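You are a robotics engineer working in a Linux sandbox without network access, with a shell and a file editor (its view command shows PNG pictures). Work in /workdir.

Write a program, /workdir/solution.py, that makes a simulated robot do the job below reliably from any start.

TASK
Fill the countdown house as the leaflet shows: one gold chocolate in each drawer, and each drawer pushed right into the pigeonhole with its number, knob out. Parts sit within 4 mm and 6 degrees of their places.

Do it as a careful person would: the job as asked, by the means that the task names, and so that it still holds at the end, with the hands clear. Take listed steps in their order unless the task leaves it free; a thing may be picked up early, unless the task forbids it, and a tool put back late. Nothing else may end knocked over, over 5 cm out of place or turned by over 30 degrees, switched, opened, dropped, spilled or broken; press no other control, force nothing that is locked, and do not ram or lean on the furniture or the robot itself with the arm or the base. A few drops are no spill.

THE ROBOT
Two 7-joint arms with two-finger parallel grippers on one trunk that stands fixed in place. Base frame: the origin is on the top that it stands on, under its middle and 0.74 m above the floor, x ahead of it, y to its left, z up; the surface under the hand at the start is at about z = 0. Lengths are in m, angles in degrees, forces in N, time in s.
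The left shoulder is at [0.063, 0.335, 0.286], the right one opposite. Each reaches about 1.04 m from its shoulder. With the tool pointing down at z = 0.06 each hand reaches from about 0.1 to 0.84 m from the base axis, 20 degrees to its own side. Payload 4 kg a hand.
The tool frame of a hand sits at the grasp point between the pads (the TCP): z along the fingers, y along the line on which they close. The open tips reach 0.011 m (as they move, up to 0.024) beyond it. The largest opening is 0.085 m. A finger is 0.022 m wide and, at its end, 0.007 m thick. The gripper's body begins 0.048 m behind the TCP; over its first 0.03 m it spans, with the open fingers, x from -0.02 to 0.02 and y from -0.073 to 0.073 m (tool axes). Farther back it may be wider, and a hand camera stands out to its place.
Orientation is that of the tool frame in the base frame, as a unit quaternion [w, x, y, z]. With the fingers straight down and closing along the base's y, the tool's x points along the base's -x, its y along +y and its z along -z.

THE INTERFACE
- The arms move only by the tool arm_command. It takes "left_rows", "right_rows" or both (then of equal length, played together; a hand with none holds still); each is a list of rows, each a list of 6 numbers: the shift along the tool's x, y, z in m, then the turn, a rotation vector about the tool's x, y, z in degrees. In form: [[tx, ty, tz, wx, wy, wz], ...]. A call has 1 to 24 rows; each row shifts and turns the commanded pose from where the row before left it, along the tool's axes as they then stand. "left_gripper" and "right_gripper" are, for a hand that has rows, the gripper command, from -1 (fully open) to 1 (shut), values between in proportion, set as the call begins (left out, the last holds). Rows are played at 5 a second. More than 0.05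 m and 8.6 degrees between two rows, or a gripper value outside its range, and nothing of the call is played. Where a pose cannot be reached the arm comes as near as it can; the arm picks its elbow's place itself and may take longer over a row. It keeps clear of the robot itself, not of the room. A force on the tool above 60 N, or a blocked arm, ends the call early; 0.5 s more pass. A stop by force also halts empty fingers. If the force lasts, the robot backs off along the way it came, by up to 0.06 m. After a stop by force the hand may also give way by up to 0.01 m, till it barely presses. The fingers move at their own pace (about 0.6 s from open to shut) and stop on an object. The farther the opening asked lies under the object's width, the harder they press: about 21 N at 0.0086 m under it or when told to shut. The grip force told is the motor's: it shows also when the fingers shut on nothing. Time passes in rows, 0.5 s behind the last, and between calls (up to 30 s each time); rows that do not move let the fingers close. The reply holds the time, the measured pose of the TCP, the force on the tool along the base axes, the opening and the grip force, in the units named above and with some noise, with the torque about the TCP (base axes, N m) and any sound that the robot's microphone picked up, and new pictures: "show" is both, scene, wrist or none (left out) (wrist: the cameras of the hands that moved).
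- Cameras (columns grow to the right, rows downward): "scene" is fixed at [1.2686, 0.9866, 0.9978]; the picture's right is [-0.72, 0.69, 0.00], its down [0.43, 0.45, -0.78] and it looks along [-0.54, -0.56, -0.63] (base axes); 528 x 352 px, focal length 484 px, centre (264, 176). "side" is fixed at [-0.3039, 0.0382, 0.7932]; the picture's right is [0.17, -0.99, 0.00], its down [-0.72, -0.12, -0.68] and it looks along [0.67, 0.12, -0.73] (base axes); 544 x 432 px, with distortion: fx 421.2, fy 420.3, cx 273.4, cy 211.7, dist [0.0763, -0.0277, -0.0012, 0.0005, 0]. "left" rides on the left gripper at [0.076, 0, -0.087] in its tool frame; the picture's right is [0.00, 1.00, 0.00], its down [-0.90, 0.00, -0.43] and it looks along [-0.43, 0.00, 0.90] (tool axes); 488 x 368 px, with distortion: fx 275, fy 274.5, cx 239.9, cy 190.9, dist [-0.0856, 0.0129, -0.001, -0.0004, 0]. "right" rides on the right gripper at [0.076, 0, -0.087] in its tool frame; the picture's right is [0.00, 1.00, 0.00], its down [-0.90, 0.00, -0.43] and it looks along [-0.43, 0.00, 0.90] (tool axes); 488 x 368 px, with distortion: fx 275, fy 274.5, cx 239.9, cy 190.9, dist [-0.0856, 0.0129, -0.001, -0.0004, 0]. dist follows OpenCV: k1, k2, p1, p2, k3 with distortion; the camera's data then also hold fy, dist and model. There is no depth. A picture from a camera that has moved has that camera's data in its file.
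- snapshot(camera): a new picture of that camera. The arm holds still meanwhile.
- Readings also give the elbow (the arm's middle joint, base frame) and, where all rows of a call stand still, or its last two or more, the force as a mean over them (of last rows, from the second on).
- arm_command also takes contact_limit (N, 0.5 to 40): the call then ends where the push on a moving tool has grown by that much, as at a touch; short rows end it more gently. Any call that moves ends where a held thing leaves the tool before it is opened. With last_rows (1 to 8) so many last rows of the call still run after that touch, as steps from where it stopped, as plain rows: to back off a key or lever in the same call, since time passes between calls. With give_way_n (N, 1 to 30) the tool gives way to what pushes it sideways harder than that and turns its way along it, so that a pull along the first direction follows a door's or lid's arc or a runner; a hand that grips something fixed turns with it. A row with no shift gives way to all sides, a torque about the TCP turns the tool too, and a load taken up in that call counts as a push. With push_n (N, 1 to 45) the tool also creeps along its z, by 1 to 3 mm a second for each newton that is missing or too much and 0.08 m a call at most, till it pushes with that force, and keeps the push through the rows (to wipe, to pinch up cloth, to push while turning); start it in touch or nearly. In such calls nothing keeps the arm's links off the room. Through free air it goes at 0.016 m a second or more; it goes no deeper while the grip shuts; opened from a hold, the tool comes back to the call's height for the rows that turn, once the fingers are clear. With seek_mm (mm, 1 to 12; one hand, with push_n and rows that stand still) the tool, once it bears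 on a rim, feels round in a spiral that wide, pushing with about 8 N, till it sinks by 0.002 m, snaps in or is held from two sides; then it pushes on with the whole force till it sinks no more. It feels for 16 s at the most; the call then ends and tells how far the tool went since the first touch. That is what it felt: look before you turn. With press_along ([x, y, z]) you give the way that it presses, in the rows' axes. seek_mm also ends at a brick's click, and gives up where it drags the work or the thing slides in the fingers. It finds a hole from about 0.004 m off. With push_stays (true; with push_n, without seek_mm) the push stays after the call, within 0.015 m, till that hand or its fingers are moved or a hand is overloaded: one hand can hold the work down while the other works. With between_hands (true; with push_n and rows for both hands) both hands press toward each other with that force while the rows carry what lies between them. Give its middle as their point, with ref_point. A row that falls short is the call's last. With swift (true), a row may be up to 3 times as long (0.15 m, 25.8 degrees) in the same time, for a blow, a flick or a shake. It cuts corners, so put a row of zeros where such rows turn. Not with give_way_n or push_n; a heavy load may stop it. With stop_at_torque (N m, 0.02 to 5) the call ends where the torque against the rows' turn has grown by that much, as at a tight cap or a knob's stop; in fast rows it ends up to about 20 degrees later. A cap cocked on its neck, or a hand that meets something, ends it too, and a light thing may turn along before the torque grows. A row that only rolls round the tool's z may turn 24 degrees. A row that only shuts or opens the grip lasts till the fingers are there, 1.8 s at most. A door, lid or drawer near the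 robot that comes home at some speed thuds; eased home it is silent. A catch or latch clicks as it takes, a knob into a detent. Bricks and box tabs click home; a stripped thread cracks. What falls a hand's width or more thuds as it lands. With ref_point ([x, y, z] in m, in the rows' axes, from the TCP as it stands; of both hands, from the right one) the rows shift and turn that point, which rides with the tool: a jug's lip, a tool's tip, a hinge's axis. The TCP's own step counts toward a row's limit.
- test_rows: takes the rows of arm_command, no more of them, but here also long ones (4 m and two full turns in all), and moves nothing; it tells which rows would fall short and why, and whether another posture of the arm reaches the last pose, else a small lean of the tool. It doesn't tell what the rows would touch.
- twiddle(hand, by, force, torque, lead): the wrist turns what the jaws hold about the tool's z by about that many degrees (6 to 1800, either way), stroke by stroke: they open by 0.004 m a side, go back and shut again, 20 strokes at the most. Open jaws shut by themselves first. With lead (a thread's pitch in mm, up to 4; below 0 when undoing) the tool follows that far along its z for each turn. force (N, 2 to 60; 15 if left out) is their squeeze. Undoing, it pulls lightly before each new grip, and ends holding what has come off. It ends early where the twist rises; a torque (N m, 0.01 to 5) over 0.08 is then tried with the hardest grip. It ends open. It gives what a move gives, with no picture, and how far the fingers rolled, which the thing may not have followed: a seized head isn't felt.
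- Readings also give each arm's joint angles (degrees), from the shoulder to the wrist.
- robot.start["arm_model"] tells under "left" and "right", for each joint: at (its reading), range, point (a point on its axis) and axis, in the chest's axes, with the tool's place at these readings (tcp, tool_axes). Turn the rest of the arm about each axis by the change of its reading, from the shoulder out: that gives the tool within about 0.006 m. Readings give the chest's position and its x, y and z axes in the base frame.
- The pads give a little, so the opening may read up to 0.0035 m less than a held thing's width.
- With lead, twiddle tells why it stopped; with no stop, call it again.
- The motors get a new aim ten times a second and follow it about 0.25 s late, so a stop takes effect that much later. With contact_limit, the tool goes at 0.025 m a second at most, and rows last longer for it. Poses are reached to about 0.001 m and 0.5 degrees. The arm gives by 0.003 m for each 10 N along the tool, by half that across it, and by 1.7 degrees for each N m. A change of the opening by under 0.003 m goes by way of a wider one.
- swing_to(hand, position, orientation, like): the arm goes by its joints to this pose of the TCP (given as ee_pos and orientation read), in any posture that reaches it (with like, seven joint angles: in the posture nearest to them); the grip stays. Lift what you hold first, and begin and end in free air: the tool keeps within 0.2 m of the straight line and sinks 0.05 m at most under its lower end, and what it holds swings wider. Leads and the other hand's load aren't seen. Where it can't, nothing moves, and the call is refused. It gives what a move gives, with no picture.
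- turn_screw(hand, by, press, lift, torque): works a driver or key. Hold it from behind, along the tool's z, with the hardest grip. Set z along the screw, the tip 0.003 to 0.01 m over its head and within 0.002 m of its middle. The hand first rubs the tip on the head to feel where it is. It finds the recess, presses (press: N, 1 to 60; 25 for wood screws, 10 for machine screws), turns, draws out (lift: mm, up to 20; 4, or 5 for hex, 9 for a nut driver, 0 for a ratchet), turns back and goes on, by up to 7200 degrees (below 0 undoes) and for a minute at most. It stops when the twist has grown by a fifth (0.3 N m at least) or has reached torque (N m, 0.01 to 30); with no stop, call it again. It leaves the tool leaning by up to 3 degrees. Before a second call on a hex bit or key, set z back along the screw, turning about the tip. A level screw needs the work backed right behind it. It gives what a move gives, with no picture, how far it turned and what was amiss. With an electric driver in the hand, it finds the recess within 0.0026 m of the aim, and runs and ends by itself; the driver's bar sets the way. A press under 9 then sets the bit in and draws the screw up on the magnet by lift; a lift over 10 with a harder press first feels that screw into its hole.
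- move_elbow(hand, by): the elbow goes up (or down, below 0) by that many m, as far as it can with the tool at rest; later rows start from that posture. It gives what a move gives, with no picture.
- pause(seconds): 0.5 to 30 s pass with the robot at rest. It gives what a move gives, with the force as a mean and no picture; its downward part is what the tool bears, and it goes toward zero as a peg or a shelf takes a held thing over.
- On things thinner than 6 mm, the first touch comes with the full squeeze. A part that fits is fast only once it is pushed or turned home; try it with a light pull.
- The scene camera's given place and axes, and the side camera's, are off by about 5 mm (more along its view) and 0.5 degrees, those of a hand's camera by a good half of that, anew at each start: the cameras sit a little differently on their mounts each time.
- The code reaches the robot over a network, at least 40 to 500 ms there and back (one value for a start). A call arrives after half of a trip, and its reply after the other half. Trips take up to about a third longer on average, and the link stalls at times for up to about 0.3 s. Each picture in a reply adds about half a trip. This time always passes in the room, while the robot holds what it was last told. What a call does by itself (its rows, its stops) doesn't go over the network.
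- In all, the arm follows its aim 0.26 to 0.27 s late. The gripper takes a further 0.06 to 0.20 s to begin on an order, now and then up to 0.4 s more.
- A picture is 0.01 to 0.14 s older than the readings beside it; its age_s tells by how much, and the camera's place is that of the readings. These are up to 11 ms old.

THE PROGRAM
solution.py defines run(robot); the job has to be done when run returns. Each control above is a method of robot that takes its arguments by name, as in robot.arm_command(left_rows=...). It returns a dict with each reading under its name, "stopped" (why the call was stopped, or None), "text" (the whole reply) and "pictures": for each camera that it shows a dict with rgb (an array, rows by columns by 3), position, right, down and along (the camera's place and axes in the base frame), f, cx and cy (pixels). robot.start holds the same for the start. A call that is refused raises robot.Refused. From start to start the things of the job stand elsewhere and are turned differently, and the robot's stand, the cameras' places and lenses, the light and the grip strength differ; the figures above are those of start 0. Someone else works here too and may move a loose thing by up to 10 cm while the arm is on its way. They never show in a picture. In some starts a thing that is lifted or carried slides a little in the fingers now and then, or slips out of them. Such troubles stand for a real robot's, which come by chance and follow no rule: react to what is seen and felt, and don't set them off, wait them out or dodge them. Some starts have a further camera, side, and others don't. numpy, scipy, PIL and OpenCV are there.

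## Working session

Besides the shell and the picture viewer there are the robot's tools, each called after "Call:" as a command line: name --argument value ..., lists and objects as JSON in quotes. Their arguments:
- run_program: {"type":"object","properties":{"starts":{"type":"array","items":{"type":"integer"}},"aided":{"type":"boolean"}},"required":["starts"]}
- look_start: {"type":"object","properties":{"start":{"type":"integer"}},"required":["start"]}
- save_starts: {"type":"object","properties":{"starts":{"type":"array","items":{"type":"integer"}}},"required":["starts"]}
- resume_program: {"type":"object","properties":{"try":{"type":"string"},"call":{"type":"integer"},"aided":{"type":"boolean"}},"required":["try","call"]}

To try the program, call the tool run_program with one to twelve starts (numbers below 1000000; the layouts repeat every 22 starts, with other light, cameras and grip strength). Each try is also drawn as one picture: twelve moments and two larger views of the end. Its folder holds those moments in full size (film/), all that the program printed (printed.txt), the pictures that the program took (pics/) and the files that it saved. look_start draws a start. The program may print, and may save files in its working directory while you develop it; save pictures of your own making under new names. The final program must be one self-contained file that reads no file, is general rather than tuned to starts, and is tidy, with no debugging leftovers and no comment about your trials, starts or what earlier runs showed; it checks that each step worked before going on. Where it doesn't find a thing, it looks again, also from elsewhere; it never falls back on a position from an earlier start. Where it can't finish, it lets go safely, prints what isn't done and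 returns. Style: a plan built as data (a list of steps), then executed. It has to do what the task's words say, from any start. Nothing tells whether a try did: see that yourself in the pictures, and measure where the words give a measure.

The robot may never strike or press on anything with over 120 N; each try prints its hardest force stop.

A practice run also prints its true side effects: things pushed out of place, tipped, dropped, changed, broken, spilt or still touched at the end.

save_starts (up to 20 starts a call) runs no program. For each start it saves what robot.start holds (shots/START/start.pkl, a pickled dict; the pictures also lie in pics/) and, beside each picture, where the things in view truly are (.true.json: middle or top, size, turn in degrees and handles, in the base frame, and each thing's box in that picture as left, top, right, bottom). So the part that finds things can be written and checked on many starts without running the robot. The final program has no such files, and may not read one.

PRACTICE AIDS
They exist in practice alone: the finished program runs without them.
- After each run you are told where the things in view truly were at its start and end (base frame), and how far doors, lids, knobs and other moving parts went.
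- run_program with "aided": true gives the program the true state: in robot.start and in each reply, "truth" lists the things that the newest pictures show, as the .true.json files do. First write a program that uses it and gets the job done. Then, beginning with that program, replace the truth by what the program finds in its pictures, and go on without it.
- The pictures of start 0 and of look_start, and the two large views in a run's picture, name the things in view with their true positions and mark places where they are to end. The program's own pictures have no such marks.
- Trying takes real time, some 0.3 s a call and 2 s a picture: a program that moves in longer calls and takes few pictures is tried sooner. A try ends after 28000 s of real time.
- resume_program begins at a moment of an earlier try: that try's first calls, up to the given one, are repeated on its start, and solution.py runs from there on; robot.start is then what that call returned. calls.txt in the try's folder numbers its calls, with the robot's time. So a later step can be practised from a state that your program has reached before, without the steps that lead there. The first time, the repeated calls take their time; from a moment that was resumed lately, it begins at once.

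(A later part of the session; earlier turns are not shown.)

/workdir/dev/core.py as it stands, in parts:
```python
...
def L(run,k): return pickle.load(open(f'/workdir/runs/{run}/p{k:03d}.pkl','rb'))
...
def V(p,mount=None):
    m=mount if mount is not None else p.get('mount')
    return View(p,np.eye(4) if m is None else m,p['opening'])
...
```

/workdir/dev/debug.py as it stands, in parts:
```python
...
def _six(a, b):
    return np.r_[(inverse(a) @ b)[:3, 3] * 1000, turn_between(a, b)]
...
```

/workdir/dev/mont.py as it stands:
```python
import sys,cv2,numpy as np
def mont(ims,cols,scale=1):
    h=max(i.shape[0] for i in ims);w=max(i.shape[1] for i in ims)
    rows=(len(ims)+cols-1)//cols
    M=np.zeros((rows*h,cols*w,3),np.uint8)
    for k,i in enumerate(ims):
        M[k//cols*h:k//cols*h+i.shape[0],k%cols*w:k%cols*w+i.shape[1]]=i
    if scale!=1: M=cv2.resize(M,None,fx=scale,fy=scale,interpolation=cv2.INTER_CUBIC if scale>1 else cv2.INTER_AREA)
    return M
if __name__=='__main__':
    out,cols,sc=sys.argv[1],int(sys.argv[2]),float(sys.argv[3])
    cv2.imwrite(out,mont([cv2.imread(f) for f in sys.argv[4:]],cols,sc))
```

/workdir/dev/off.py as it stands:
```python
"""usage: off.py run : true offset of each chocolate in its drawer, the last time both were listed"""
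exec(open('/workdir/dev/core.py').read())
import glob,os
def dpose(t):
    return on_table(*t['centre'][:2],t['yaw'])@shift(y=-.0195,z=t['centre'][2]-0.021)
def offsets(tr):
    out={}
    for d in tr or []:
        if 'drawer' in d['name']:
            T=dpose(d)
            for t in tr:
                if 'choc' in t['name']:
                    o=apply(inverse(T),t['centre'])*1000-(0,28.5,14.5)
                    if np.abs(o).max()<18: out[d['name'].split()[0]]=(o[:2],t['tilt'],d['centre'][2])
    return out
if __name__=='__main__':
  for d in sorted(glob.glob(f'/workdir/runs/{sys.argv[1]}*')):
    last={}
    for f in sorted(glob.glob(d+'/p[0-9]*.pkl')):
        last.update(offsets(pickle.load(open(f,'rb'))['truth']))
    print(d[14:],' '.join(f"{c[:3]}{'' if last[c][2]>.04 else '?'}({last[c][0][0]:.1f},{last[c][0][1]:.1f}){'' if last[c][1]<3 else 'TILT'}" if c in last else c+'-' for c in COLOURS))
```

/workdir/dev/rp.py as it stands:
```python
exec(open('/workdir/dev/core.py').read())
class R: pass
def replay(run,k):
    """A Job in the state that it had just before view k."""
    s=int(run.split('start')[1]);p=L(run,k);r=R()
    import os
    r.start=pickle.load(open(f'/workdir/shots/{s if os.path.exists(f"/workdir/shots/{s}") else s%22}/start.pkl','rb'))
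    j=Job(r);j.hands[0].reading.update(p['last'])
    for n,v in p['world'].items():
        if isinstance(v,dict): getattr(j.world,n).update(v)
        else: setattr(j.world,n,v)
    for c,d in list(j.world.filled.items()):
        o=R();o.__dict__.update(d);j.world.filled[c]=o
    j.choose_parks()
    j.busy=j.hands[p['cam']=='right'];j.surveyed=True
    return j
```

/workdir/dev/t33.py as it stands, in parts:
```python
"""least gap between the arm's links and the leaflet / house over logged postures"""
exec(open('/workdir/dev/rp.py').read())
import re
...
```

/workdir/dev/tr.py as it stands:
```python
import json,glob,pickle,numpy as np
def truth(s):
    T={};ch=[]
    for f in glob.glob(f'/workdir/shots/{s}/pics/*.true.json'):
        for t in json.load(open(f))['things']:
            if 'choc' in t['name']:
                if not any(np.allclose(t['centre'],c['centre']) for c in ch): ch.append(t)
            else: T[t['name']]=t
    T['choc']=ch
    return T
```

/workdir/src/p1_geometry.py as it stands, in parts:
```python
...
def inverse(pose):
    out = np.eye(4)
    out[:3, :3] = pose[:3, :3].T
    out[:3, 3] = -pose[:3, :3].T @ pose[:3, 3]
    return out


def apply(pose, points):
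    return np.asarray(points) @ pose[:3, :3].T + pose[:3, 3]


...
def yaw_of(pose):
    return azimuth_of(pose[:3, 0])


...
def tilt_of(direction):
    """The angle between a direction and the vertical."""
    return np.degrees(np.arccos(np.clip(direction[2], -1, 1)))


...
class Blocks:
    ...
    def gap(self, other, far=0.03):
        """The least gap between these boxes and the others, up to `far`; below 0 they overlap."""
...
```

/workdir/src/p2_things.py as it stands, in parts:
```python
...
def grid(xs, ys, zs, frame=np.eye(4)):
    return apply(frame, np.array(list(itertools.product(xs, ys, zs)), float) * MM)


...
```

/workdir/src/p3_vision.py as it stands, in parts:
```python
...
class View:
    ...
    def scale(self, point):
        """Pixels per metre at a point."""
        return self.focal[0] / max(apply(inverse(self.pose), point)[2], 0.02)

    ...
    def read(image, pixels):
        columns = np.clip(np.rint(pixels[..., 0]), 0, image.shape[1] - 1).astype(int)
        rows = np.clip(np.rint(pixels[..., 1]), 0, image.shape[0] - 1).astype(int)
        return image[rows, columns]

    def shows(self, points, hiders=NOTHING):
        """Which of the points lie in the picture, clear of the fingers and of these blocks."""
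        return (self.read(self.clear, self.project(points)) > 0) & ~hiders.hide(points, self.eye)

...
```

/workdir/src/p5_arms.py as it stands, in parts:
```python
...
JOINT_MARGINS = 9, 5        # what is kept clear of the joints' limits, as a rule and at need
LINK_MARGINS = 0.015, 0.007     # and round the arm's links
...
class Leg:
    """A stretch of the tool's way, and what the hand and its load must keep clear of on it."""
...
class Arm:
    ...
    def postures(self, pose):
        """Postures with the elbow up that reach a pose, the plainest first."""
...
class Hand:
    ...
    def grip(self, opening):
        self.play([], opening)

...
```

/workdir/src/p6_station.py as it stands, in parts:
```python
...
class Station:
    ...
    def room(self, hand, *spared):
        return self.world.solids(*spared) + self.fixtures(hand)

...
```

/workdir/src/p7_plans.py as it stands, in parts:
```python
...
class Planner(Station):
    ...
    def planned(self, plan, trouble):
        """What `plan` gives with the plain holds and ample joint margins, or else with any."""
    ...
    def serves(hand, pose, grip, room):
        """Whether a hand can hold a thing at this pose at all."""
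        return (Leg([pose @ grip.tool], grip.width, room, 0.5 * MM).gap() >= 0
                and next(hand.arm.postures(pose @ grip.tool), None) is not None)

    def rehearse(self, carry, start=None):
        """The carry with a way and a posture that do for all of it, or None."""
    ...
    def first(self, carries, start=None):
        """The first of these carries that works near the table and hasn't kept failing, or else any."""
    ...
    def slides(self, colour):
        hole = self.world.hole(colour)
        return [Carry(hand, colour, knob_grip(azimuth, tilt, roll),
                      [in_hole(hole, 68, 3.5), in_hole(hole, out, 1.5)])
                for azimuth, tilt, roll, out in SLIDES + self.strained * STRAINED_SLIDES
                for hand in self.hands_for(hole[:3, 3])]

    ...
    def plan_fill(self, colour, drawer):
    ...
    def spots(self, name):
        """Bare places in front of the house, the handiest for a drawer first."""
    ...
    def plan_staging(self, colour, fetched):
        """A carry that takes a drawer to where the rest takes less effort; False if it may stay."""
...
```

```bash
cd /workdir; python dev/fin.py 026 | cut -c1-900; grep -n "^pinched" runs/026*/log.txt
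```

```text
026_start105 
  @0s/v0: SURVEY 
  red@194s/v12: b [L71 v13 the grip on red failed] b DROP(red ) FIND E(L111 3 0.0 true ['0']) b b F DROP(choc 79) b C C p(4.9/12 ['36']) OUT p(5.2/12 ['116']) OUT [L226 v33 the chocolate has stayed in the red drawer] b C C p(2.7/12 ['92']) C p(2.2/18 ['92']) S [L304 v44 the chocolate has slid in the red drawer] b C S [L338 v50 the chocolate has slid in the red drawer] FIND E(L365 3 0.0 true ['0']) b S [L373 v57 the red drawer's contents aren't as they were] b C S 
  orange@759s/v64: b b F DROP(choc 131) b C p(1.0/12 ['0']) C p(2.8/18 ['0']) C p(0.7/17 ['0']) S DROP(oran 48) FIND E(L572 3 8.53 true ['0']) b C p(1.0/12 ['0']) S P 
  yellow@1084s/v91: b b F DROP(choc 86) b C C p(16.0/12 ['93']) OUT p(2.7/12 ['93']) C p(2.8/18 ['93']) C p(2.6/18 ['93']) C p(2.6/18 ['93']) S P 
  green@1290s/v114: b DROP(gree 96) FIND E(L895 3 0.0 true ['0']) b b F DROP(choc 91) b F DROP(choc 91) b F [L980 v131 chocolate 9 has slid in the fingers] b F [L1004 v135 chocolate 9 has slid in the fingers] b F C p(1.5/12 ['0']) S 
  teal@1652s/v150: b b F C p(0.6/12 ['0']) S P 
  blue@1794s/v165: b DROP(blue 61) FIND E(L1281 3 0.0 true ['0']) b b F C p(1.0/12 ['0']) S 
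  purple@2040s/v184: b b F C p(0.7/12 ['0']) S 
  pink@2177s/v198: b b F C p(1.2/12 []) S 
  @2309s/v212: INSPECT
026_start106 
  @0s/v0: SURVEY 
  red@194s/v12: b b F DROP(choc 85) b F [L110 v18 chocolate 8 is no longer where it was] b F DROP(choc 86) b F [L141 v22 chocolate 8 is no longer where it was] b F DROP(choc 81) b C C p(4.6/12 ['92']) OUT p(3.3/12 ['92']) OUT [L237 v33 the chocolate has stayed in the red drawer] b C p(2.6/12 ['92']) C p(2.4/18 ['93']) S DROP(red 85) FIND E(L319 3 1.47 true ['0']) b C p(2.7/3 ['93']) C p(3.8/12 ['92']) OUT p(4.0/10 ['93']) OUT [L400 v53 the chocolate has stayed in the red drawer] b C p(6.2/12 ['126']) OUT [L444 v58 the chocolate has stayed in the red drawer] b C p(3.8/12 ['126']) OUT [L488 v63 the chocolate has stayed in the red drawer] b C p(3.7/12 ['126']) OUT [L532 v68 the chocolate has stayed in the red drawer] b C p(4.0/12 ['126']) OUT [L576 v73 the chocolate has stayed in the red drawer] b C p(1.8/12 ['126']) C S 
  orange@920s/v81: b DROP(oran 61) FIND E(L680 2 None true ['90']) [L692 v99 the orange drawer can't be found] FIND E(L708 2 None true ['90']) [L720 v116 the orange drawer can't be found] FIND E(L736 2 None true ['90']) [L748 v133 the orange drawer can't be found] FIND E(L764 2 None true ['90']) [L776 v150 the orange drawer can't be found] FIND E(L792 2 None true ['90']) [L804 v167 the orange drawer can't be found] FIND E(L820 2 None true ['90']) [L832 v184 the orange drawer can't be found] FIND E(L848 2 None true ['90']) [L860 v201 the orange drawer can't be found] FIND [L877 v216 the orange drawer can't be found] FIND E(L893 2 None true ['90']) [L905 v233 the orange drawer can't be found] FIND E(L921 2 None true ['90']) [L933 v250 the orange drawer can't be found] FIND E(L949 2 None true ['90']) [L961 v267 the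 orange drawer can't be found] FIND E(L977 2 None true ['90']) [L989 v284 the
  yellow@3005s/v351: b F DROP(choc 131) b C C p(1.1/12 ['0']) C p(1.0/18 ['0']) S DROP(yell 52) FIND E(L1201 3 0.13 true ['0']) b b C p(0.8/12 ['0']) S 
  green@3464s/v376: b b F DROP(choc ) b C C p(4.4/12 ['93']) OUT [L1379 v387 the chocolate has stayed in the green drawer] b C C C p(2.8/12 ['93']) OUT [L1431 v394 the chocolate has stayed in the green drawer] b C C p(4.0/12 ['92']) OUT [L1479 v400 the chocolate has stayed in the green drawer] b C p(4.4/12 ['92']) OUT [L1523 v405 the chocolate has stayed in the green drawer] b C p(4.1/12 ['93']) OUT [L1567 v410 the chocolate has stayed in the green drawer] b C p(2.7/12 ['92']) S 
  teal@3844s/v417: b [L1630 v417 the teal drawer can't be fetched] b [L1635 v418 the teal drawer can't be fetched] 
  blue@3877s/v419: b b F C p(2.5/12 ['0']) S DROP(blue 51) FIND E(L1741 3 0.75 true ['0']) b C p(-0.2/12 ['0']) C p(1.1/18 ['0']) S P 
  purple@4202s/v444: b b F C p(1.0/12 ['0']) S 
  pink@4350s/v457: b b F C p(1.0/12 ['0']) S 
  teal@4496s/v470: b [L2068 v470 the teal drawer can't be fetched] b [L2073 v471 the teal drawer can't be fetched] 
  @4530s/v472: INSPECT
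026_start107 
  @0s/v0: SURVEY 
  red@181s/v12: b F DROP(choc 81) b C p(2.7/12 ['93']) C p(4.4/18 ['92']) S DROP(red 82) FIND E(L169 3 8.53 true ['0']) b C C p(18.9/8 ['93']) C p(4.5/8 ['93']) C p(3.1/12 ['92']) OUT [L250 v35 the chocolate has stayed in the red drawer] b C p(2.9/12 ['93']) OUT [L294 v40 the chocolate has stayed in the red drawer] b C p(2.9/12 ['92']) OUT [L338 v45 the chocolate has stayed in the red drawer] b C p(3.6/12 ['93']) OUT [L378 v50 the chocolate has stayed in the red drawer] b C p(2.8/12 ['93']) OUT [L418 v55 the chocolate has stayed in the red drawer] b C p(3.0/12 ['93']) OUT F DROP(choc 131) b C p(0.7/12 ['0']) S DROP(red 84) FIND E(L555 3 0.0 true ['0']) b S [L563 v73 the red drawer's contents aren't as they were] b F [L579 v76 the red drawer isn't as it was] b S 
  orange@951s/v83: b b F DROP(choc 87) b C p(3.0/12 ['92']) OUT [L724 v93 the chocolate has stayed in the orange drawer] b C p(4.3/9 ['92']) C p(2.9/12 ['92']) OUT [L787 v100 the chocolate has stayed in the orange drawer] b C p(3.6/12 ['93']) OUT [L831 v105 the chocolate has stayed in the orange drawer] b C p(3.0/12 ['92']) OUT [L875 v110 the chocolate has stayed in the orange drawer] b C p(3.9/12 ['93']) OUT [L919 v115 the chocolate has stayed in the orange drawer] b C p(4.0/12 ['92']) OUT [L959 v120 the chocolate has stayed in the orange drawer] b C p(2.9/12 ['92']) OUT [L999 v125 the chocolate has stayed in the orange drawer] b C p(4.6/12 ['92']) OUT [L1039 v130 the chocolate has stayed in the orange drawer] b C p(2.7/12 ['92']) S [L1134 v143 the orange drawer catches in its pigeonhole] b S [L1196 v151 the orange drawer catches in its pigeonhole] FIND E(L1224 3 0.53 true ['0']) b S 
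  yellow@1595s/v162: b F C p(1.3/12 ['0']) S DROP(yell 69) FIND E(L1349 2 0.0 true ['0']) b DROP(yell ) FIND E(L1383 2 0.0 true ['0']) b DROP(yell 56) b b C p(1.0/12 ['0']) S 
  green@1946s/v190: b b F DROP(choc 87) b F C p(4.5/12 ['92']) OUT [L1601 v203 the chocolate has stayed in the green drawer] b C p(3.8/12 ['93']) OUT [L1647 v208 the chocolate has stayed in the green drawer] b C p(3.3/12 ['92']) OUT [L1691 v213 the chocolate has stayed in the green drawer] b C p(2.6/12 ['92']) S [L1729 v218 the chocolate has slid in the green drawer] b C S [L1760 v223 the chocolate has slid in the green drawer] FIND E(L1792 3 None true ['0']) b S 
  teal@2457s/v238: b F [L1839 v239 chocolate 14 has been lost from sight] b F C p(1.1/12 ['0']) S [L1899 v247 teal has slid in the fingers] b S [L1924 v251 the chocolate has slid in the teal drawer] FIND E(L1951 3 0.0 true ['0']) b C p(1.0/12 ['0']) C p(-0.2/16 ['0']) S 
  blue@2738s/v267: b b F [L2069 v272 chocolate 11 is no longer where it was] b F C p(0.7/12 []) S 
  purple@2903s/v282: b b F C p(1.1/12 ['0']) S 
  pink@3036s/v295: b [L2271 v295 the pink drawer can't be fetched] b [L2276 v296 the pink drawer can't be fetched] 
  @3069s/v297: INSPECT
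026_start109 
  @0s/v0: SURVEY 
  red@189s/v13: b DROP(red 97) FIND E(L100 3 39.2 true ['39']) R(39>0) FIND E(L143 3 None true ['0']) b F DROP(choc 72) b F [L184 v31 the left hand fell short] b F DROP(choc 132) b C C p(0.7/12 ['0']) C p(0.4/18 ['0']) S 
  orange@631s/v46: b b F DROP(choc 87) b C p(2.9/12 ['92']) OUT [L398 v56 the chocolate has stayed in the orange drawer] b C p(2.6/12 ['92']) C p(2.3/18 ['92']) C p(2.3/17 ['92']) C p(2.3/17 ['92']) C p(2.9/15 ['92']) S 
  yellow@896s/v71: b b F C p(0.6/12 ['0']) S DROP(yell ) FIND E(L638 3 8.53 true ['0']) b C p(0.5/12 ['0']) S 
  green@1164s/v91: b b F C p(1.1/12 ['0']) S 
  teal@1301s/v103: b b F DROP(choc 89) b F C p(0.8/12 ['0']) S 
  blue@1466s/v117: b b F C p(0.7/12 ['0']) S DROP(blue 47) FIND E(L1024 2 0.0 true ['0']) b b C p(0.9/12 ['0']) S 
  purple@1743s/v140: b b F C p(0.8/12 []) S P 
  pink@1876s/v154: b b F C p(0.6/12 ['0']) S DROP(pink 47) FIND E(L1329 3 0.0 true ['0']) b C p(1.5/12 ['0']) C p(0.6/16 ['0']) C p(0.4/16 ['0']) C p(0.3/17 ['0']) C p(0.0/17 ['0']) S 
  @2205s/v182: INSPECT
runs/026_start105/log.txt:220:pinched 7.954810442545076 21.3 0.1
runs/026_start106/log.txt:231:pinched 12.554810442545076 18.1 0.0
runs/026_start106/log.txt:394:pinched 10.654810442545127 18.4 0.1
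runs/026_start106/log.txt:438:pinched 9.954810442545128 20.6 0.0
runs/026_start106/log.txt:482:pinched 11.354810442545125 17.7 0.0
runs/026_start106/log.txt:526:pinched 9.554810442545122 18.5 0.0
runs/026_start106/log.txt:570:pinched 9.354810442545123 18.2 0.1
runs/026_start106/log.txt:1373:pinched 10.554810442545131 17.4 0.1
runs/026_start106/log.txt:1425:pinched 13.854810442545135 17.7 0.2
runs/026_start106/log.txt:1473:pinched 11.954810442545135 18.0 0.0
runs/026_start106/log.txt:1517:pinched 11.554810442545131 18.0 0.1
runs/026_start106/log.txt:1561:pinched 11.75481044254513 17.9 0.0
runs/026_start107/log.txt:244:pinched 12.354810442545098 18.0 0.0
runs/026_start107/log.txt:288:pinched 10.754810442545095 17.4 0.0
runs/026_start107/log.txt:332:pinched 11.754810442545095 18.1 0.0
runs/026_start107/log.txt:372:pinched 12.054810442545097 18.5 0.0
runs/026_start107/log.txt:412:pinched 11.354810442545098 18.4 0.2
runs/026_start107/log.txt:456:pinched 2.9548104425451 21.5 10.9
runs/026_start107/log.txt:718:pinched 12.6548104425451 17.8 0.3
runs/026_start107/log.txt:781:pinched 11.754810442545095 18.0 0.1
runs/026_start107/log.txt:825:pinched 13.3548104425451 18.4 0.1
runs/026_start107/log.txt:869:pinched 11.554810442545097 18.3 0.0
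runs/026_start107/log.txt:913:pinched 10.854810442545098 18.1 0.1
runs/026_start107/log.txt:953:pinched 12.754810442545097 17.5 0.0
runs/026_start107/log.txt:993:pinched 12.1548104425451 17.9 0.1
runs/026_start107/log.txt:1033:pinched 10.054810442545095 18.4 0.1
runs/026_start107/log.txt:1595:pinched 12.054810442545076 18.4 0.8
runs/026_start107/log.txt:1641:pinched 7.954810442545076 18.599999999999998 0.0
runs/026_start107/log.txt:1685:pinched 10.854810442545077 18.4 0.0
runs/026_start109/log.txt:392:pinched 9.954810442545078 17.9 0.1
```

```bash
cd /workdir; sed -n '222,250p;428,462p' runs/026_start107/log.txt | grep -v "^ *err" | cut -c1-210; sed -n '660,684p' runs/026_start106/log.txt | cut -c1-170
```

```text
    449.8s cpu 75 right 6 [ 448.2 -305.    49.9] [-10.  36. -18. 117.  22.  30. -59.]  open 11.3 0N [0.5, -0.5, 4.5]  
    452.4s cpu 75 right 9 [ 406.1 -271.3   87.7] [ -6.  28. -21. 121.  18.  34. -62.]  open 11.3 0N [0.2, -0.4, 1.0]  
  view 33 right
centred 4.0 [-0.3  1.7 -0. ] [(array([-1.4,  2.1, 16. ]), 93)]
STEP have no tipped chocolate in the red drawer
    456.1s cpu 75 right 10 [ 407.6 -271.8  340.6] [-13.   7. -25.  93.   3.  80. -48.]  open 11.3 0N [0.3, -0.6, 0.5]  
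    469.3s cpu 75 right 9 [ 495.  -334.5   88.3] [ -1.  33.  -0. 106.   1.  40. 145.]  open 23.0 0N [0.3, 0.1, 0.0]  
  view 34 right
    471.9s cpu 76 right 4 [ 449.9 -301.7   87.1] [  3.  30.  -1. 115.   1.  36. 141.]  open 18.7 0N [-0.2, 0.8, 0.0]  
    473.2s cpu 76 right 3 [ 450.4 -301.7   69.6] [  3.  32.  -2. 115.   1.  33. 141.]  open 18.7 0N [-0.3, 0.6, -0.5]  
    475.8s cpu 76 right 9 [ 451.3 -302.8   51.8] [  3.  34.  -1. 116.   2.  30. 140.]  open 18.4 0N [-0.7, 0.2, 0.3]  
    477.1s cpu 76 right 2 [ 451.4 -302.8   51.9] [  3.  34.  -1. 116.   2.  30. 140.]  open 24.0 0N [-0.4, -0.9, -0.2]  
    478.4s cpu 76 right 9 [ 451.3 -303.2   51.3] [  3.  34.  -1. 116.   2.  29. 140.]  open 24.0 0N [0.6, 0.0, -0.1] stopped in row 3 (right hand): the force on the tool changed by as much as was asked; the  
    480.3s cpu 76 right 2 [ 451.7 -302.1   50.9] [  3.  34.  -1. 116.   2.  30. 140.]  open 18.0 0N [0.6, -0.2, 0.1]  
pinched 12.354810442545098 18.0 0.0
    482.4s cpu 76 right 7 [ 449.8 -303.    88.9] [  2.  29.  -2. 115.   2.  36. 140.]  open 18.0 0N [0.5, 0.4, 0.7]  
    484.0s cpu 76 right 4 [ 498.1 -332.2   87.7] [ -2.  34.  -3. 106.   2.  40. 144.]  open 18.0 0N [-0.7, 1.4, -0.5]  
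  view 35 right
SETBACK the chocolate has stayed in the red drawer
    643.3s cpu 93 right 3 [ 450.7 -301.4   71. ] [  3.  32.  -1. 115.   1.  33. 142.]  open 12.4 0N [0.4, -1.4, -0.3]  
    646.7s cpu 93 right 15 [ 450.  -301.8   49.3] [  3.  34.  -1. 116.   1.  29. 141.]  open 12.4 0N [0.0, 0.4, 0.6] stopped in row 13 (right hand): the force on the tool changed by as much as was asked; the 
pinch 3.0421059382333135 12.0 [ 0.7  1.3 -0. ] [(array([-0.9,  1.3, 16. ]), 93)]
    648.0s cpu 93 right 3 [ 450.8 -301.6   48.5] [  3.  35.  -1. 116.   1.  29. 141.]  open 12.8 1N [0.2, 0.6, 3.2]  
    649.8s cpu 93 right 5 [ 455.6 -298.8   49.4] [  3.  35.  -1. 115.   1.  30. 140.]  open 12.1 0N [-0.7, -0.2, 3.0]  
    652.3s cpu 93 right 9 [ 496.2 -330.4   87.9] [ -2.  34.  -3. 106.   2.  40. 145.]  open 12.1 0N [-0.1, -0.2, -0.1]  
  view 58 right
centred 4.0 [ 0.5 -3.  -0. ] [(array([-0.3, -3.2, 16. ]), 92)]
STEP have no tipped chocolate in the red drawer
    654.7s cpu 93 right 3 [ 499.1 -331.2   88.1] [ -2.  34.  -3. 105.   2.  41. 145.]  open 22.2 0N [1.1, 0.4, -0.2]  
  view 59 right
    657.2s cpu 94 right 4 [ 454.5 -301.8   88.9] [  3.  30.  -1. 114.   1.  36. 141.]  open 19.3 0N [0.4, 0.4, -0.2]  
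    658.5s cpu 94 right 3 [ 452.  -299.    67.6] [  3.  32.  -1. 115.   1.  32. 140.]  open 19.3 0N [-0.7, 0.5, 0.3]  
    660.9s cpu 94 right 8 [ 453.9 -300.9   50.3] [  3.  35.  -2. 116.   2.  30. 140.]  open 19.3 0N [-0.4, -0.3, -0.9]  
    662.2s cpu 94 right 2 [ 454.  -300.9   50.4] [  3.  35.  -2. 116.   2.  30. 140.]  open 23.9 0N [-0.7, -0.7, 0.5]  
    664.3s cpu 94 right 8 [ 451.7 -300.    41.1] [  3.  36.  -1. 116.   2.  28. 140.]  open 23.9 0N [0.5, 0.6, -0.2] stopped in row 7 (right hand): the force on the tool changed by as much as was asked; the  
    666.4s cpu 94 right 2 [ 452.  -300.1   41.5] [  3.  36.  -1. 116.   2.  28. 140.]  open 21.5 11N [0.1, -0.4, -0.2]  
pinched 2.9548104425451 21.5 10.9
    668.7s cpu 94 right 8 [ 453.  -299.9   88.6] [  3.  30.  -2. 114.   2.  36. 140.]  open 21.5 11N [-0.6, 0.6, -0.1]  
    671.6s cpu 94 right 11 [ 527.8 -213.6   44.9] [ 13.  42.  -2.  99.   2.  39. 131.]  open 21.5 11N [-0.4, 0.5, 0.1]  
    673.6s cpu 94 right 9 [ 528.1 -213.5   37.5] [ 12.  43.  -2.  99.   2.  38. 131.]  open 21.5 11N [0.6, 0.7, 1.3] stopped in row 6 (right hand): the force on the tool changed by as much as was asked; the  
          err [ 0.4 -0.5 -0.1 -0.  -0.2  0. ] 
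    970.9s cpu 82 left 6 [513.4  93.  229.2] [27. 23. -0. 93.  0. 51.  1.]  open 21.9 0N [0.0, 0.4, -0.1]  
          err [ 0.4  0.1  0.4 -0.   0.1 -0.1] 
  view 83 left
STEP find the orange drawer and have it upright
    973.8s cpu 82 left 7 [455.  125.4 339.2] [27. 18. -0. 78.  0. 83.  1.]  open 21.9 0N [-0.2, -0.1, -0.6]  
          err [-1.9 -0.8  0.8 -0.1  0.1 -0. ] 
  view 84 left
  view 85 left
  view 86 right
  view 87 left
  view 88 left
    1013.4s cpu 84 right 10 [225.6  22.4 100.8] [ 48.  57. -30.  75.  17.  92. 161.]  open 40.9 0N [0.1, 0.9, -0.3]  
          err [-1.3 -0.6 -1.   0.3  0.1 -0.6] 
  view 89 right
    1016.9s cpu 85 right 11 [302.6 155.3 339.5] [ 47.  37. -36.  55.  21.  94. 165.]  open 40.9 0N [-0.3, -0.5, -1.0]  
          err [ 2.  -3.2  0.5  0.1 -0.2  0.3] 
    1037.2s cpu 85 right 10 [207.4  29.  100.6] [  87.   56.   36.   77.  -19.   93. -157.]  open 40.9 0N [-0.5, -0.4, 0.4]  
          err [-0.3  0.3 -0.  -0.1  0.2 -0.2] 
  view 90 right
examined orange 2 0 False [([1.035, 0.074, -0.715], 90)]
    1040.6s cpu 85 right 11 [259.7 178.3 339.8] [  87.   36.   40.   55.  -22.   95. -163.]  open 40.9 0N [0.9, -0.2, 0.2]  
          err [-1.2 -2.   0.2  0.5  0.1  0.2] 
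  view 91 right
  view 92 left
```

```bash
cd /workdir; cat dev/cr.py | head -30; cat dev/cv.py | head -30; cat dev/sh2.py | head -20
```

```text
"""usage: cr.py cols run:k:name ... : crops round a thing's true place"""
exec(open('/workdir/dev/core.py').read())
ims=[]
for a in sys.argv[2:]:
    r,k,c=a.split(':');n,s=r.split('_');p=L(f'{n}_start{s}',int(k));v=V(p)
    t=max([t for t in p['truth'] if t['name'].startswith(c+' ')],key=lambda t:t['tilt'])
    S=min(4,2600/v.scale(t['centre']));im=draw(v,[],S)
    u=(v.project(np.array(t['centre']))*S).astype(int);h=160
    im=cv2.copyMakeBorder(im,h,h,h,h,cv2.BORDER_CONSTANT);im=im[u[1]:u[1]+2*h,u[0]:u[0]+2*h].copy()
    im=np.ascontiguousarray((255*(im/255)**.8).astype(np.uint8)) if im.shape[:2]==(2*h,2*h) else np.zeros((2*h,2*h,3),np.uint8)
    cv2.putText(im,a+' %d'%t['tilt'],(8,20),0,0.55,(0,255,255),2);ims.append(im)
n=int(sys.argv[1]);ims+=[ims[0]*0]*(-len(ims)%n)
cv2.imwrite('/workdir/dev/a.png',np.vstack([np.hstack(ims[i:i+n]) for i in range(0,len(ims),n)]))
"""usage: cv.py cols run:k:colour ... : crops of a drawer with the found contents (magenta) and the truth (cyan)"""
exec(open('/workdir/dev/off.py').read().split("if __name__")[0])
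ims=[]
for a in sys.argv[2:]:
    r,k,c=a.split(':');n,s=r.split('_');p=L(f'{n}_start{s}',int(k));v=V(p)
    T=p['world']['poses'].get(c)
    if T is None: T=[tpose(t) for t in p['truth'] if t['name'].startswith(c+' ')][0]
    f=find_again(v,c,T);T=f.pose;ct=Contents(v,T)
    o=offsets(p['truth']).get(c)
    print(a,'support %.2f'%f.support,'est',(ct.pose-CHOCOLATE_PLACE)[:2,3]*1000,'true',o and o[0],'glint %.2f outline %.2f share %.2f doubt %.2f'%(ct.glint,ct.outline,ct.share,ct.doubt*1000),ct.full)
    S=4;im=draw(v,[(DRAWER,T),(CHOCOLATE,T@ct.pose)],S)
    u=(v.project(apply(T,(0,.028,.02)))*S).astype(int);h=220
    im=cv2.copyMakeBorder(im,h,h,h,h,cv2.BORDER_CONSTANT);im=im[u[1]:u[1]+2*h,u[0]:u[0]+2*h].copy()
    im=(255*(im/255)**.7).astype(np.uint8)
    cv2.putText(im,a,(8,24),0,0.7,(0,255,255),2);ims.append(im)
n=int(sys.argv[1]);ims+=[ims[0]*0]*(-len(ims)%n)
cv2.imwrite('/workdir/dev/a.png',np.vstack([np.hstack(ims[i:i+n]) for i in range(0,len(ims),n)]))
# sh2.py cols scale run:k ... : raw pictures, with the true things printed
exec(open('/workdir/dev/core.py').read())
ims=[]
for a in sys.argv[3:]:
    run,k=a.split(':');run=run.replace('_','_start');p=L(run,int(k));im=np.asarray(p['rgb'])[...,::-1].copy();cv2.putText(im,a,(6,18),0,0.55,(0,255,255),1);ims.append(im)
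cv2.imwrite('/workdir/dev/a.png',mont(ims,int(sys.argv[1]),float(sys.argv[2])))
```

```bash
cd /workdir/dev; cat > t40.py <<'E'
exec(open('/workdir/dev/rp.py').read())
for run,k,c in (('026_start107',295,'pink'),('026_start106',470,'teal')):
    j=replay(run,k);w=j.world;H=w.poses['house'];p=L(run,k)
    print(run,{n:((apply(inverse(H),P[:3,3])*1000).round(),round(tilt_of(P[:3,2])),round(w.blur[n]*1000,1)) for n,P in w.poses.items() if n not in('house',)},list(w.filled))
    print([((apply(inverse(H),t['centre'])*1000).round(),t['tilt']) for kk in range(k-12,k+1) for t in L(run,kk)['truth'] if 'choc' in t['name'] and t['centre'][2]<.03][-3:])
E
export OMP_NUM_THREADS=1; python t40.py; sed -n '625,656p' ../runs/026_start106/log.txt | grep -v "^ *err" | cut -c1-170; python sh2.py 3 1.0 026_106:81 026_106:82 026_106:89
```

```text
026_start107 {'leaflet': (array([-324.,   79.,    0.]), 0, 8.0), 'pink': (array([-388., -115.,    0.]), 0, np.float64(1.7)), 'chocolate 11': (array([-237., -213.,   12.]), 90, np.float64(0.7)), 'chocolate 15': (array([-246., -197.,    0.]), 0, np.float64(0.9))} ['red', 'orange', 'yellow', 'green', 'teal', 'blue', 'purple']
[(array([-239., -205.,   11.]), 126), (array([-239., -205.,   11.]), 126), (array([-239., -205.,   11.]), 126)]
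026_start106 {'leaflet': (array([-394.,   -5.,    0.]), 0, np.float64(1.5)), 'teal': (array([ -75., -278.,    0.]), 0, np.float64(0.8)), 'chocolate 1': (array([ 266., -116.,    4.]), 0, np.float64(1.1)), 'chocolate 9': (array([-37., -64.,  17.]), 126, np.float64(0.7))} ['red', 'yellow', 'green', 'blue', 'purple', 'pink']
[(array([-45., -66.,  12.]), 92), (array([-45., -66.,  12.]), 92), (array([-45., -66.,  12.]), 92)]
contents True 0.98059964 [0.8 0.3]
house [0.1 0.2 0.1 0.1 0.  0. ] 0.992 0.41946308724832215 1.0
lined [ -0.7 -64.3   3.6  -0.1   0.   -0.1]
    910.6s cpu 80 left 7 [ 422.9 -142.1  115.9] [ 20.  64. -20.  64. -35.  74. 121.]  open 14.2 41N [-0.1, 0.7, -0.4]  
    912.6s cpu 80 left 6 [ 408.3 -154.   116.1] [ 21.  64. -21.  66. -36.  72. 121.]  open 14.2 40N [-0.1, 0.5, -0.1]  
    915.0s cpu 80 left 8 [ 390.5 -172.8  114.1] [ 23.  63. -20.  67. -38.  71. 121.]  open 14.2 41N [-0.8, 0.1, -1.0]  
    916.9s cpu 80 left 8 [ 385.9 -176.9  114.9] [ 24.  63. -21.  67. -38.  70. 121.]  open 14.2 40N [0.0, -0.2, 0.6] stopped in row 6 (left hand): the force on the tool c
depth [-0.8  0.9  1.9  0.1 -0.2 -0.1]
    918.5s cpu 80 left 2 [ 385.9 -176.9  114.8] [ 24.  63. -21.  68. -38.  70. 121.]  open 21.9 0N [0.5, 0.3, -0.5]  
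    920.5s cpu 80 left 6 [ 422.1 -141.6  149.6] [ 20.  61. -20.  64. -36.  77. 119.]  open 21.9 0N [0.2, -0.6, -0.1]  
  view 81 left
house [ 0.  -0.   0.1  0.  -0.   0. ] 0.9868421052631579 0.7676767676767676 1.0
gauge red -1
STEP have the orange drawer at hand
    925.2s cpu 81 left 11 [543.2  66.2 339.1] [ 28.  35.  -0.  52.   0.  94. 108.]  open 21.9 0N [-0.3, 0.3, -0.3]  
    942.8s cpu 81 right 8 [ 584.4 -154.2  104.8] [-11.  61. -64.  79.  55.  74. 149.]  open 61.4 0N [-0.1, -0.4, -0.5]  
  view 82 right
    947.6s cpu 82 right 4 [ 583.1 -153.2   39.5] [-10.  66. -61.  82.  60.  68. 145.]  open 61.4 0N [-0.3, -0.6, -0.3]  
    949.5s cpu 82 right 2 [ 583.3 -153.2   40. ] [-10.  66. -61.  82.  60.  68. 145.]  open 50.0 40N [-0.1, 0.1, 0.9]  
    952.5s cpu 82 right 11 [589.6  33.2  61.1] [ 15.  69. -56.  56.  52.  76. 122.]  open 50.0 40N [-0.4, -0.1, -0.5]  
DROP orange [589.6  33.2  61.1]
    954.1s cpu 82 right 4 [565.4  65.4  60.3] [ 19.  69. -55.  56.  52.  76. 111.]  open 77.3 0N [-0.8, 0.6, -0.6]  ['heard: thud']
```

View /workdir/dev/a.png

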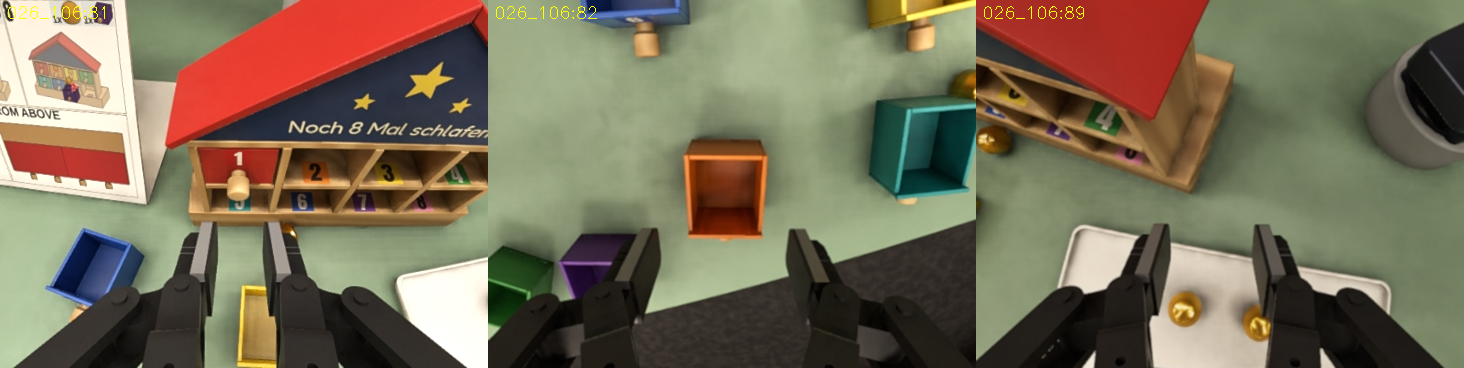

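```bash
cd /workdir/dev; cat > t41.py <<'E'
exec(open('/workdir/dev/rp.py').read())
j=replay('026_start106',470);w=j.world;c='teal';j.deadline=np.inf;H=w.poses['house']
print(w.housed, _six(H,w.poses['leaflet']))
for st in (False,True):
    j.strained=st
    for h in j.hands: h.arm.margin,h.arm.clearance=JOINT_MARGINS[st],LINK_MARGINS[st]
    S=j.slides(c)
    ok=[k for k in S if all(j.serves(k.hand,p,k.grip,j.room(k.hand,c)) for p in k.ending)]
    print(st,len(ok),j.first(ok) is not None,j.plan_fill(c,w.poses[c]) is not None,len(list(j.spots(c))))
    for k in S[:8]: print(k.hand.side,[round(Leg([p@k.grip.tool],k.grip.width,j.room(k.hand,c),0).gap()*1000) for p in k.ending],[next(k.hand.arm.postures(p@k.grip.tool),None) is not None for p in k.ending])
E
export OMP_NUM_THREADS=1; python t41.py; python - <<'E'
exec(open('/workdir/dev/core.py').read())
out=[]
for d in sorted(_g.glob('/workdir/runs/026*')+_g.glob('/workdir/runs/022*')):
    run=d[14:]
    for k in range(12,len(_g.glob(d+'/p*.pkl'))):
        p=L(run,k)
        for t in p['truth']:
            if 'choc' in t['name'] and t['tilt']>20 and -0.01<t['centre'][2]<0.0195:
                if any('drawer' in u['name'] and np.linalg.norm(np.subtract(u['centre'],t['centre'])[:2])<.035 for u in p['truth']): continue
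                v=V(p)
                if v.scale(t['centre'])>1050 and v.shows(np.array(t['centre'])+grid((-12,12),(-12,12),(0,))).all(): out.append((run[:3]+'_'+run[9:],k,t['tilt'],t['yaw'],tuple(t['centre']),round(v.scale(t['centre']))))
pickle.dump(out,open('/workdir/dev/tipped.pkl','wb'))
from collections import defaultdict
G=defaultdict(list)
for o in out: G[o[0],o[2],o[3],o[4]].append((o[1],o[5]))
for k,v in G.items(): print(k,v[:12])
E
```

```text
{'red': np.float64(-0.8889588242969315), 'yellow': np.float64(-0.7149262111180166), 'green': np.float64(-0.9519772185139774), 'blue': np.float64(0.7209834641320745), 'purple': np.float64(-0.5782078846373884), 'pink': np.float64(-0.7052630341105037)} [-394.09   -4.87    0.      0.      0.     -7.24]
False 30 True True 174
right [30, 8] [False, True]
left [30, 8] [True, True]
right [30, 8] [True, True]
left [30, 8] [True, True]
right [30, 13] [True, True]
left [30, 13] [True, True]
right [30, 9] [True, True]
left [30, 9] [True, True]
True 39 True True 174
right [30, 8] [False, True]
left [30, 8] [True, True]
right [30, 8] [True, True]
left [30, 8] [True, True]
right [30, 13] [True, True]
left [30, 13] [True, True]
right [30, 9] [True, True]
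left [30, 9] [True, True]
('022_15', 22, -73.0, (0.349, 0.078, 0.018)) [(52, 1469)]
('022_18', 92, -130.0, (0.348, 0.049, 0.016)) [(87, 1492), (94, 1162), (125, 1506), (155, 1597), (159, 1118), (166, 1816), (167, 1515)]
('026_106', 92, 87.0, (0.347, -0.154, 0.012)) [(22, 1385), (32, 1419), (35, 1432), (44, 1228), (45, 1141), (55, 1478), (79, 1146), (80, 1147), (90, 1194), (107, 1193), (124, 1190), (141, 1206)]
('026_107', 92, -124.0, (0.528, -0.213, 0.012)) [(60, 1477), (62, 1774), (64, 1812), (65, 1839), (70, 1168), (71, 1295), (72, 1368), (75, 1539)]
('026_107', 126, -160.0, (0.528, -0.212, 0.011)) [(77, 1480), (168, 1206), (252, 1053), (255, 1345), (257, 1169), (258, 1893), (259, 1911), (260, 1942), (261, 1972), (262, 1102), (263, 1121), (272, 1520)]
('026_107', 92, -135.0, (0.347, 0.08, 0.012)) [(197, 1431)]
```

```bash
cd /workdir/dev; cat >> t41.py <<'E'
for k in (417,418,470,471):
    j=replay('026_start106',k);w=j.world
    print(k,{n:(apply(inverse(H),P[:3,3])*1000).round() for n,P in w.poses.items()},list(w.filled),w.tipped,w.fallen)
    try: r=j.planned(lambda:j.plan_staging(c,False),'NO');print(r and (r.name,r.hand.side))
    except Setback as e: print(e)
E
export OMP_NUM_THREADS=1; python t41.py | tail -8;  sed -n '1622,1640p' ../runs/026_start106/log.txt | cut -c1-150
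```

```text
Still running in the background as job /tmp/bash_jobs.1000/e8f5ebfc9fb5 (pid 4474).
```

```bash
kill -- -$(cat /tmp/bash_jobs.1000/e8f5ebfc9fb5/pid); cd /workdir/dev; cat > t41.py <<'E'
exec(open('/workdir/dev/rp.py').read())
j=replay('026_start106',470);w=j.world;c='teal';j.deadline=time.process_time()+60;H=w.poses['house']
t=time.process_time();k=j.first(j.slides(c));print(k.height,k.detour,time.process_time()-t)
t=time.process_time();k=j.plan_fill(c,w.poses[c]);print(k.height,k.detour,time.process_time()-t)
import cProfile,pstats
j.deadline=time.process_time()+25
pr=cProfile.Profile();pr.enable()
try: print(j.plan_staging(c,False))
except TimeoutError: print('timeout')
pr.disable();pstats.Stats(pr).sort_stats('cumtime').print_stats(22)
E
export OMP_NUM_THREADS=1; timeout 200 python t41.py | cut -c1-150 | grep -v '^$' | head -40
```

```text
0.02 [-0. -0.  0.] 0.19971674
0.056 [-0. -0.  0.] 0.12527203000000003
Carry(hand=<__main__.Hand object at 0x7f568ff43110>, name='teal', grip=Grip(tool=array([[ 0.  ,  1.  ,  0.  , -0.  ],
       [ 1.  , -0.  , -0.  ,  0.02],
       [ 0.  ,  0.  , -1.  ,  0.04],
       [ 0.  ,  0.  ,  0.  ,  1.  ]]), width=0.05, play=0.011, squeeze=0.009, slack=0.008, cost=1.0), ending=[array([[-0.13, -0.99,  0.  ,  0.51],
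       [ 0.99, -0.13,  0.  , -0.11],
       [ 0.  ,  0.  ,  1.  ,  0.02],
       [ 0.  ,  0.  ,  0.  ,  1.  ]]), array([[-0.13, -0.99,  0.  ,  0.45],
       [ 0.99, -0.13,  0.  , -0.12],
       [ 0.  ,  0.  ,  1.  ,  0.02],
       [ 0.  ,  0.  ,  0.  ,  1.  ]]), array([[-0.13, -0.99,  0.  ,  0.45],
       [ 0.99, -0.13,  0.  , -0.12],
       [ 0.  ,  0.  ,  1.  ,  0.  ],
       [ 0.  ,  0.  ,  0.  ,  1.  ]])], height=0.02, aside=array([0., 0., 0.]), detour=array([-0., -0.,  0.]), posture=array([  63.1 ,   43.28,   74.4
         4859044 function calls (4856840 primitive calls) in 4.291 seconds
   Ordered by: cumulative time
   List reduced from 269 to 22 due to restriction <22>
   ncalls  tottime  percall  cumtime  percall filename:lineno(function)
        1    0.000    0.000    4.290    4.290 /workdir/src/p7_plans.py:312(plan_staging)
        8    0.000    0.000    3.485    0.436 /workdir/src/p7_plans.py:275(effort)
        2    0.000    0.000    2.987    1.494 /workdir/src/p7_plans.py:322(<genexpr>)
       17    0.000    0.000    2.967    0.175 /workdir/src/p7_plans.py:192(first)
      112    0.001    0.000    2.966    0.026 /workdir/src/p7_plans.py:195(<genexpr>)
       95    0.003    0.000    2.958    0.031 /workdir/src/p7_plans.py:163(rehearse)
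      543    0.000    0.000    2.722    0.005 {built-in method builtins.next}
     1862    0.355    0.000    2.192    0.001 /workdir/src/p5_arms.py:87(reach)
6799/5109    0.004    0.000    1.837    0.000 {built-in method builtins.all}
        8    0.002    0.000    1.753    0.219 /workdir/src/p7_plans.py:253(plan_fill)
      709    0.007    0.000    1.739    0.002 /workdir/src/p5_arms.py:114(postures)
      361    0.003    0.000    1.561    0.004 /workdir/src/p7_plans.py:157(serves)
       24    0.000    0.000    1.300    0.054 /workdir/src/p6_station.py:38(posture_through)
       41    0.000    0.000    1.300    0.032 /workdir/src/p6_station.py:41(<genexpr>)
      671    0.009    0.000    1.174    0.002 /workdir/src/p5_arms.py:32(gap)
       82    0.006    0.000    0.913    0.011 /workdir/src/p5_arms.py:131(follow)
     1699    0.195    0.000    0.860    0.001 /workdir/src/p1_geometry.py:158(gap)
      114    0.000    0.000    0.640    0.006 /workdir/src/p7_plans.py:315(<genexpr>)
      222    0.000    0.000    0.635    0.003 /workdir/src/p7_plans.py:170(<genexpr>)
      753    0.013    0.000    0.613    0.001 /workdir/src/p1_geometry.py:113(between)
bash: kill: (-4474) - No such process
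```

```bash
cat /tmp/bash_jobs.1000/e8f5ebfc9fb5/stdout | cut -c1-420
```

```text
417 {'leaflet': array([-394.,   -5.,    0.]), 'teal': array([ -75., -278.,    0.]), 'purple': array([-332., -315.,    0.]), 'pink': array([-400., -128.,    0.]), 'chocolate 0': array([ 276., -172.,    4.]), 'chocolate 1': array([ 267., -116.,    4.]), 'chocolate 2': array([ 222., -179.,    4.]), 'chocolate 3': array([ 213., -124.,    4.]), 'house': array([1., 1., 0.]), 'blue': array([-219., -129.,    0.]), 'chocolate
NO
418 {'leaflet': array([-394.,   -5.,    0.]), 'teal': array([ -75., -278.,    0.]), 'purple': array([-332., -315.,    0.]), 'pink': array([-400., -128.,    0.]), 'chocolate 0': array([ 276., -172.,    4.]), 'chocolate 1': array([ 266., -116.,    4.]), 'chocolate 2': array([ 222., -179.,    4.]), 'chocolate 3': array([ 213., -124.,    4.]), 'house': array([-0.,  0.,  0.]), 'blue': array([-219., -129.,    0.]), 'chocol
NO
470 {'leaflet': array([-394.,   -5.,    0.]), 'teal': array([ -75., -278.,    0.]), 'chocolate 1': array([ 266., -116.,    4.]), 'house': array([0., 0., 0.]), 'chocolate 9': array([-37., -64.,  17.])} ['red', 'yellow', 'green', 'blue', 'purple', 'pink'] {'red': np.False_, 'yellow': np.False_, 'green': np.False_, 'blue': np.False_, 'purple': np.False_, 'pink': np.False_} {'chocolate 6', 'chocolate 5', 'chocolate 8', '
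('teal', 'right')
471 {'leaflet': array([-394.,   -5.,    0.]), 'teal': array([ -75., -278.,    0.]), 'chocolate 1': array([ 266., -116.,    4.]), 'house': array([0., 0., 0.]), 'chocolate 9': array([-46., -63.,   0.])} ['red', 'yellow', 'green', 'blue', 'purple', 'pink'] {'red': np.False_, 'yellow': np.False_, 'green': np.False_, 'blue': np.False_, 'purple': np.False_, 'pink': np.False_} {'chocolate 6', 'chocolate 5', 'chocolate 8', '
NO
depth [-0.1  1.   1.3 -0.  -0.  -0. ]
    3841.8s cpu 220 left 2 [267.9 -48.7 114.6] [ 12.  50. -25. 105. -40.  54. 139.]  open 22.0 0N [-0.9, 0.2, -0.7]  
    3843.8s cpu 220 left 6 [305.4 -16.2 150.2] [  7.  47. -24. 101. -36.  64. 136.]  open 22.0 0N [-0.5, -0.7, 1.0]  
          err [-0.1 -0.3  0.9 -0.  -0.   0. ] 
  view 417 left
house [-0.1 -0.3  0.4 -0.   0.1 -0.1] 0.9569377990430622 0.706081081081081 0.969697
gauge green -1
STEP have the teal drawer at hand
SETBACK the teal drawer can't be fetched
    3877.1s cpu 420 left 11 [492.9 151.5 340.2] [ 16.  22. -10.  73.   4.  85. 113.]  open 22.0 0N [0.2, -0.4, -0.1]  
          err [ 0.1  2.3 -0.2 -0.1  0.1 -0. ] 
  view 418 left
STEP have the teal drawer at hand
SETBACK the teal drawer can't be fetched
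  view 419 left
STEP have the blue drawer at hand
    3929.1s cpu 624 right 8 [ 487.7 -250.7  104.1] [-31.  61. -80. 104.  64.  74. 140.]  open 61.5 0N [-0.4, -0.1, 0.8]  
          err [-1.6  0.2 -1.3  0.2  0.1  0. ] 
  view 420 right
```

```bash
cd /workdir/dev; sed -i 's/start106.,470/start106'"'"',471/; s/print(j.plan_staging(c,False))/print(bool(j.plan_staging(c,False)))/; s/print_stats(22)/print_stats(14)/' t41.py; export OMP_NUM_THREADS=1; timeout 200 python t41.py | cut -c1-120 | grep -v '^$' | head -24
```

```text
Traceback (most recent call last):
  File "/workdir/dev/t41.py", line 3, in <module>
    t=time.process_time();k=j.first(j.slides(c));print(k.height,k.detour,time.process_time()-t)
                                                       ^^^^^^^^
AttributeError: 'NoneType' object has no attribute 'height'
```

```bash
cd /workdir/dev; cat > t41.py <<'E'
exec(open('/workdir/dev/rp.py').read())
for k in (470,471):
    j=replay('026_start106',k);w=j.world;c='teal';j.deadline=time.process_time()+60;H=w.poses['house']
    print(_six(H,w.poses[c]),w.blur[c],[ (t['centre'],t['yaw']) for t in L('026_start106',k)['truth'] if 'teal' in t['name']],yaw_of(w.poses[c]))
    S=j.slides(c)
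    print([int(j.serves(k.hand,w.poses[c],k.grip,j.room(k.hand,c))) for k in S])
    print([int(j.rehearse(k) is not None) for k in S])
E
export OMP_NUM_THREADS=1; timeout 200 python t41.py
```

```text
[ -75.09 -277.93    0.      0.      0.    -11.46] 0.0007983200560439799 [([0.507, -0.043, 0.021], 121.0)] 120.96640338162148
[0, 0, 0, 1, 0, 1, 0, 1, 0, 1, 0, 1, 0, 1, 0, 1, 0, 0, 0, 0, 0, 0, 0, 0, 0, 1, 0, 1, 0, 1, 0, 1, 0, 0, 0, 0, 0, 0, 0, 0]
[0, 0, 0, 0, 0, 0, 0, 1, 0, 0, 0, 1, 0, 1, 0, 0, 0, 0, 0, 0, 0, 0, 0, 0, 0, 1, 0, 1, 0, 1, 0, 0, 0, 0, 0, 0, 0, 0, 0, 0]
[ -75.09 -277.93    0.      0.      0.    -11.46] 0.0007983200560439799 [([0.507, -0.043, 0.021], 121.0)] 120.96640338162148
[0, 0, 0, 1, 0, 1, 0, 1, 0, 1, 0, 1, 0, 1, 0, 1, 0, 0, 0, 0, 0, 0, 0, 0, 0, 1, 0, 1, 0, 1, 0, 1, 0, 0, 0, 0, 0, 0, 0, 0]
[0, 0, 0, 0, 0, 0, 0, 0, 0, 0, 0, 0, 0, 0, 0, 0, 0, 0, 0, 0, 0, 0, 0, 0, 0, 0, 0, 0, 0, 0, 0, 0, 0, 0, 0, 0, 0, 0, 0, 0]
```

```bash
cd /workdir/dev; cat > t41.py <<'E'
exec(open('/workdir/dev/rp.py').read())
j=replay('026_start106',471);w=j.world;c='teal';j.deadline=time.process_time()+60;H=w.poses['house']
S=j.slides(c);g0=Leg.gap
def g(self):
    r=g0(self);print('%.0f'%(r*1000),end=' ');return r
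Leg.gap=g
for i in (7,11,13): print(j.rehearse(S[i]) is not None)
print(w.poses['chocolate 9'],w.poses['house'])
E
export OMP_NUM_THREADS=1; timeout 200 python t41.py
```

```text
4 8 4 22 9 9 5 -1 5 -1 5 -1 5 -1 5 -6 5 -6 5 -6 5 -6 5 -13 5 -13 5 -13 5 -13 False
4 6 1 22 6 6 5 -1 5 -1 5 -1 5 -1 5 -6 5 -6 5 -6 5 -6 5 -13 5 -13 5 -13 5 -13 False
4 3 1 22 4 4 5 -1 5 -1 5 -1 5 -1 5 -6 5 -6 5 -6 5 -6 5 -13 5 -13 5 -13 5 -13 False
[[ 1.    0.    0.    0.35]
 [ 0.    1.    0.   -0.16]
 [ 0.    0.    1.    0.  ]
 [ 0.    0.    0.    1.  ]] [[-0.67 -0.74  0.    0.27]
 [ 0.74 -0.67  0.   -0.17]
 [ 0.    0.    1.    0.  ]
 [ 0.    0.    0.    1.  ]]
```

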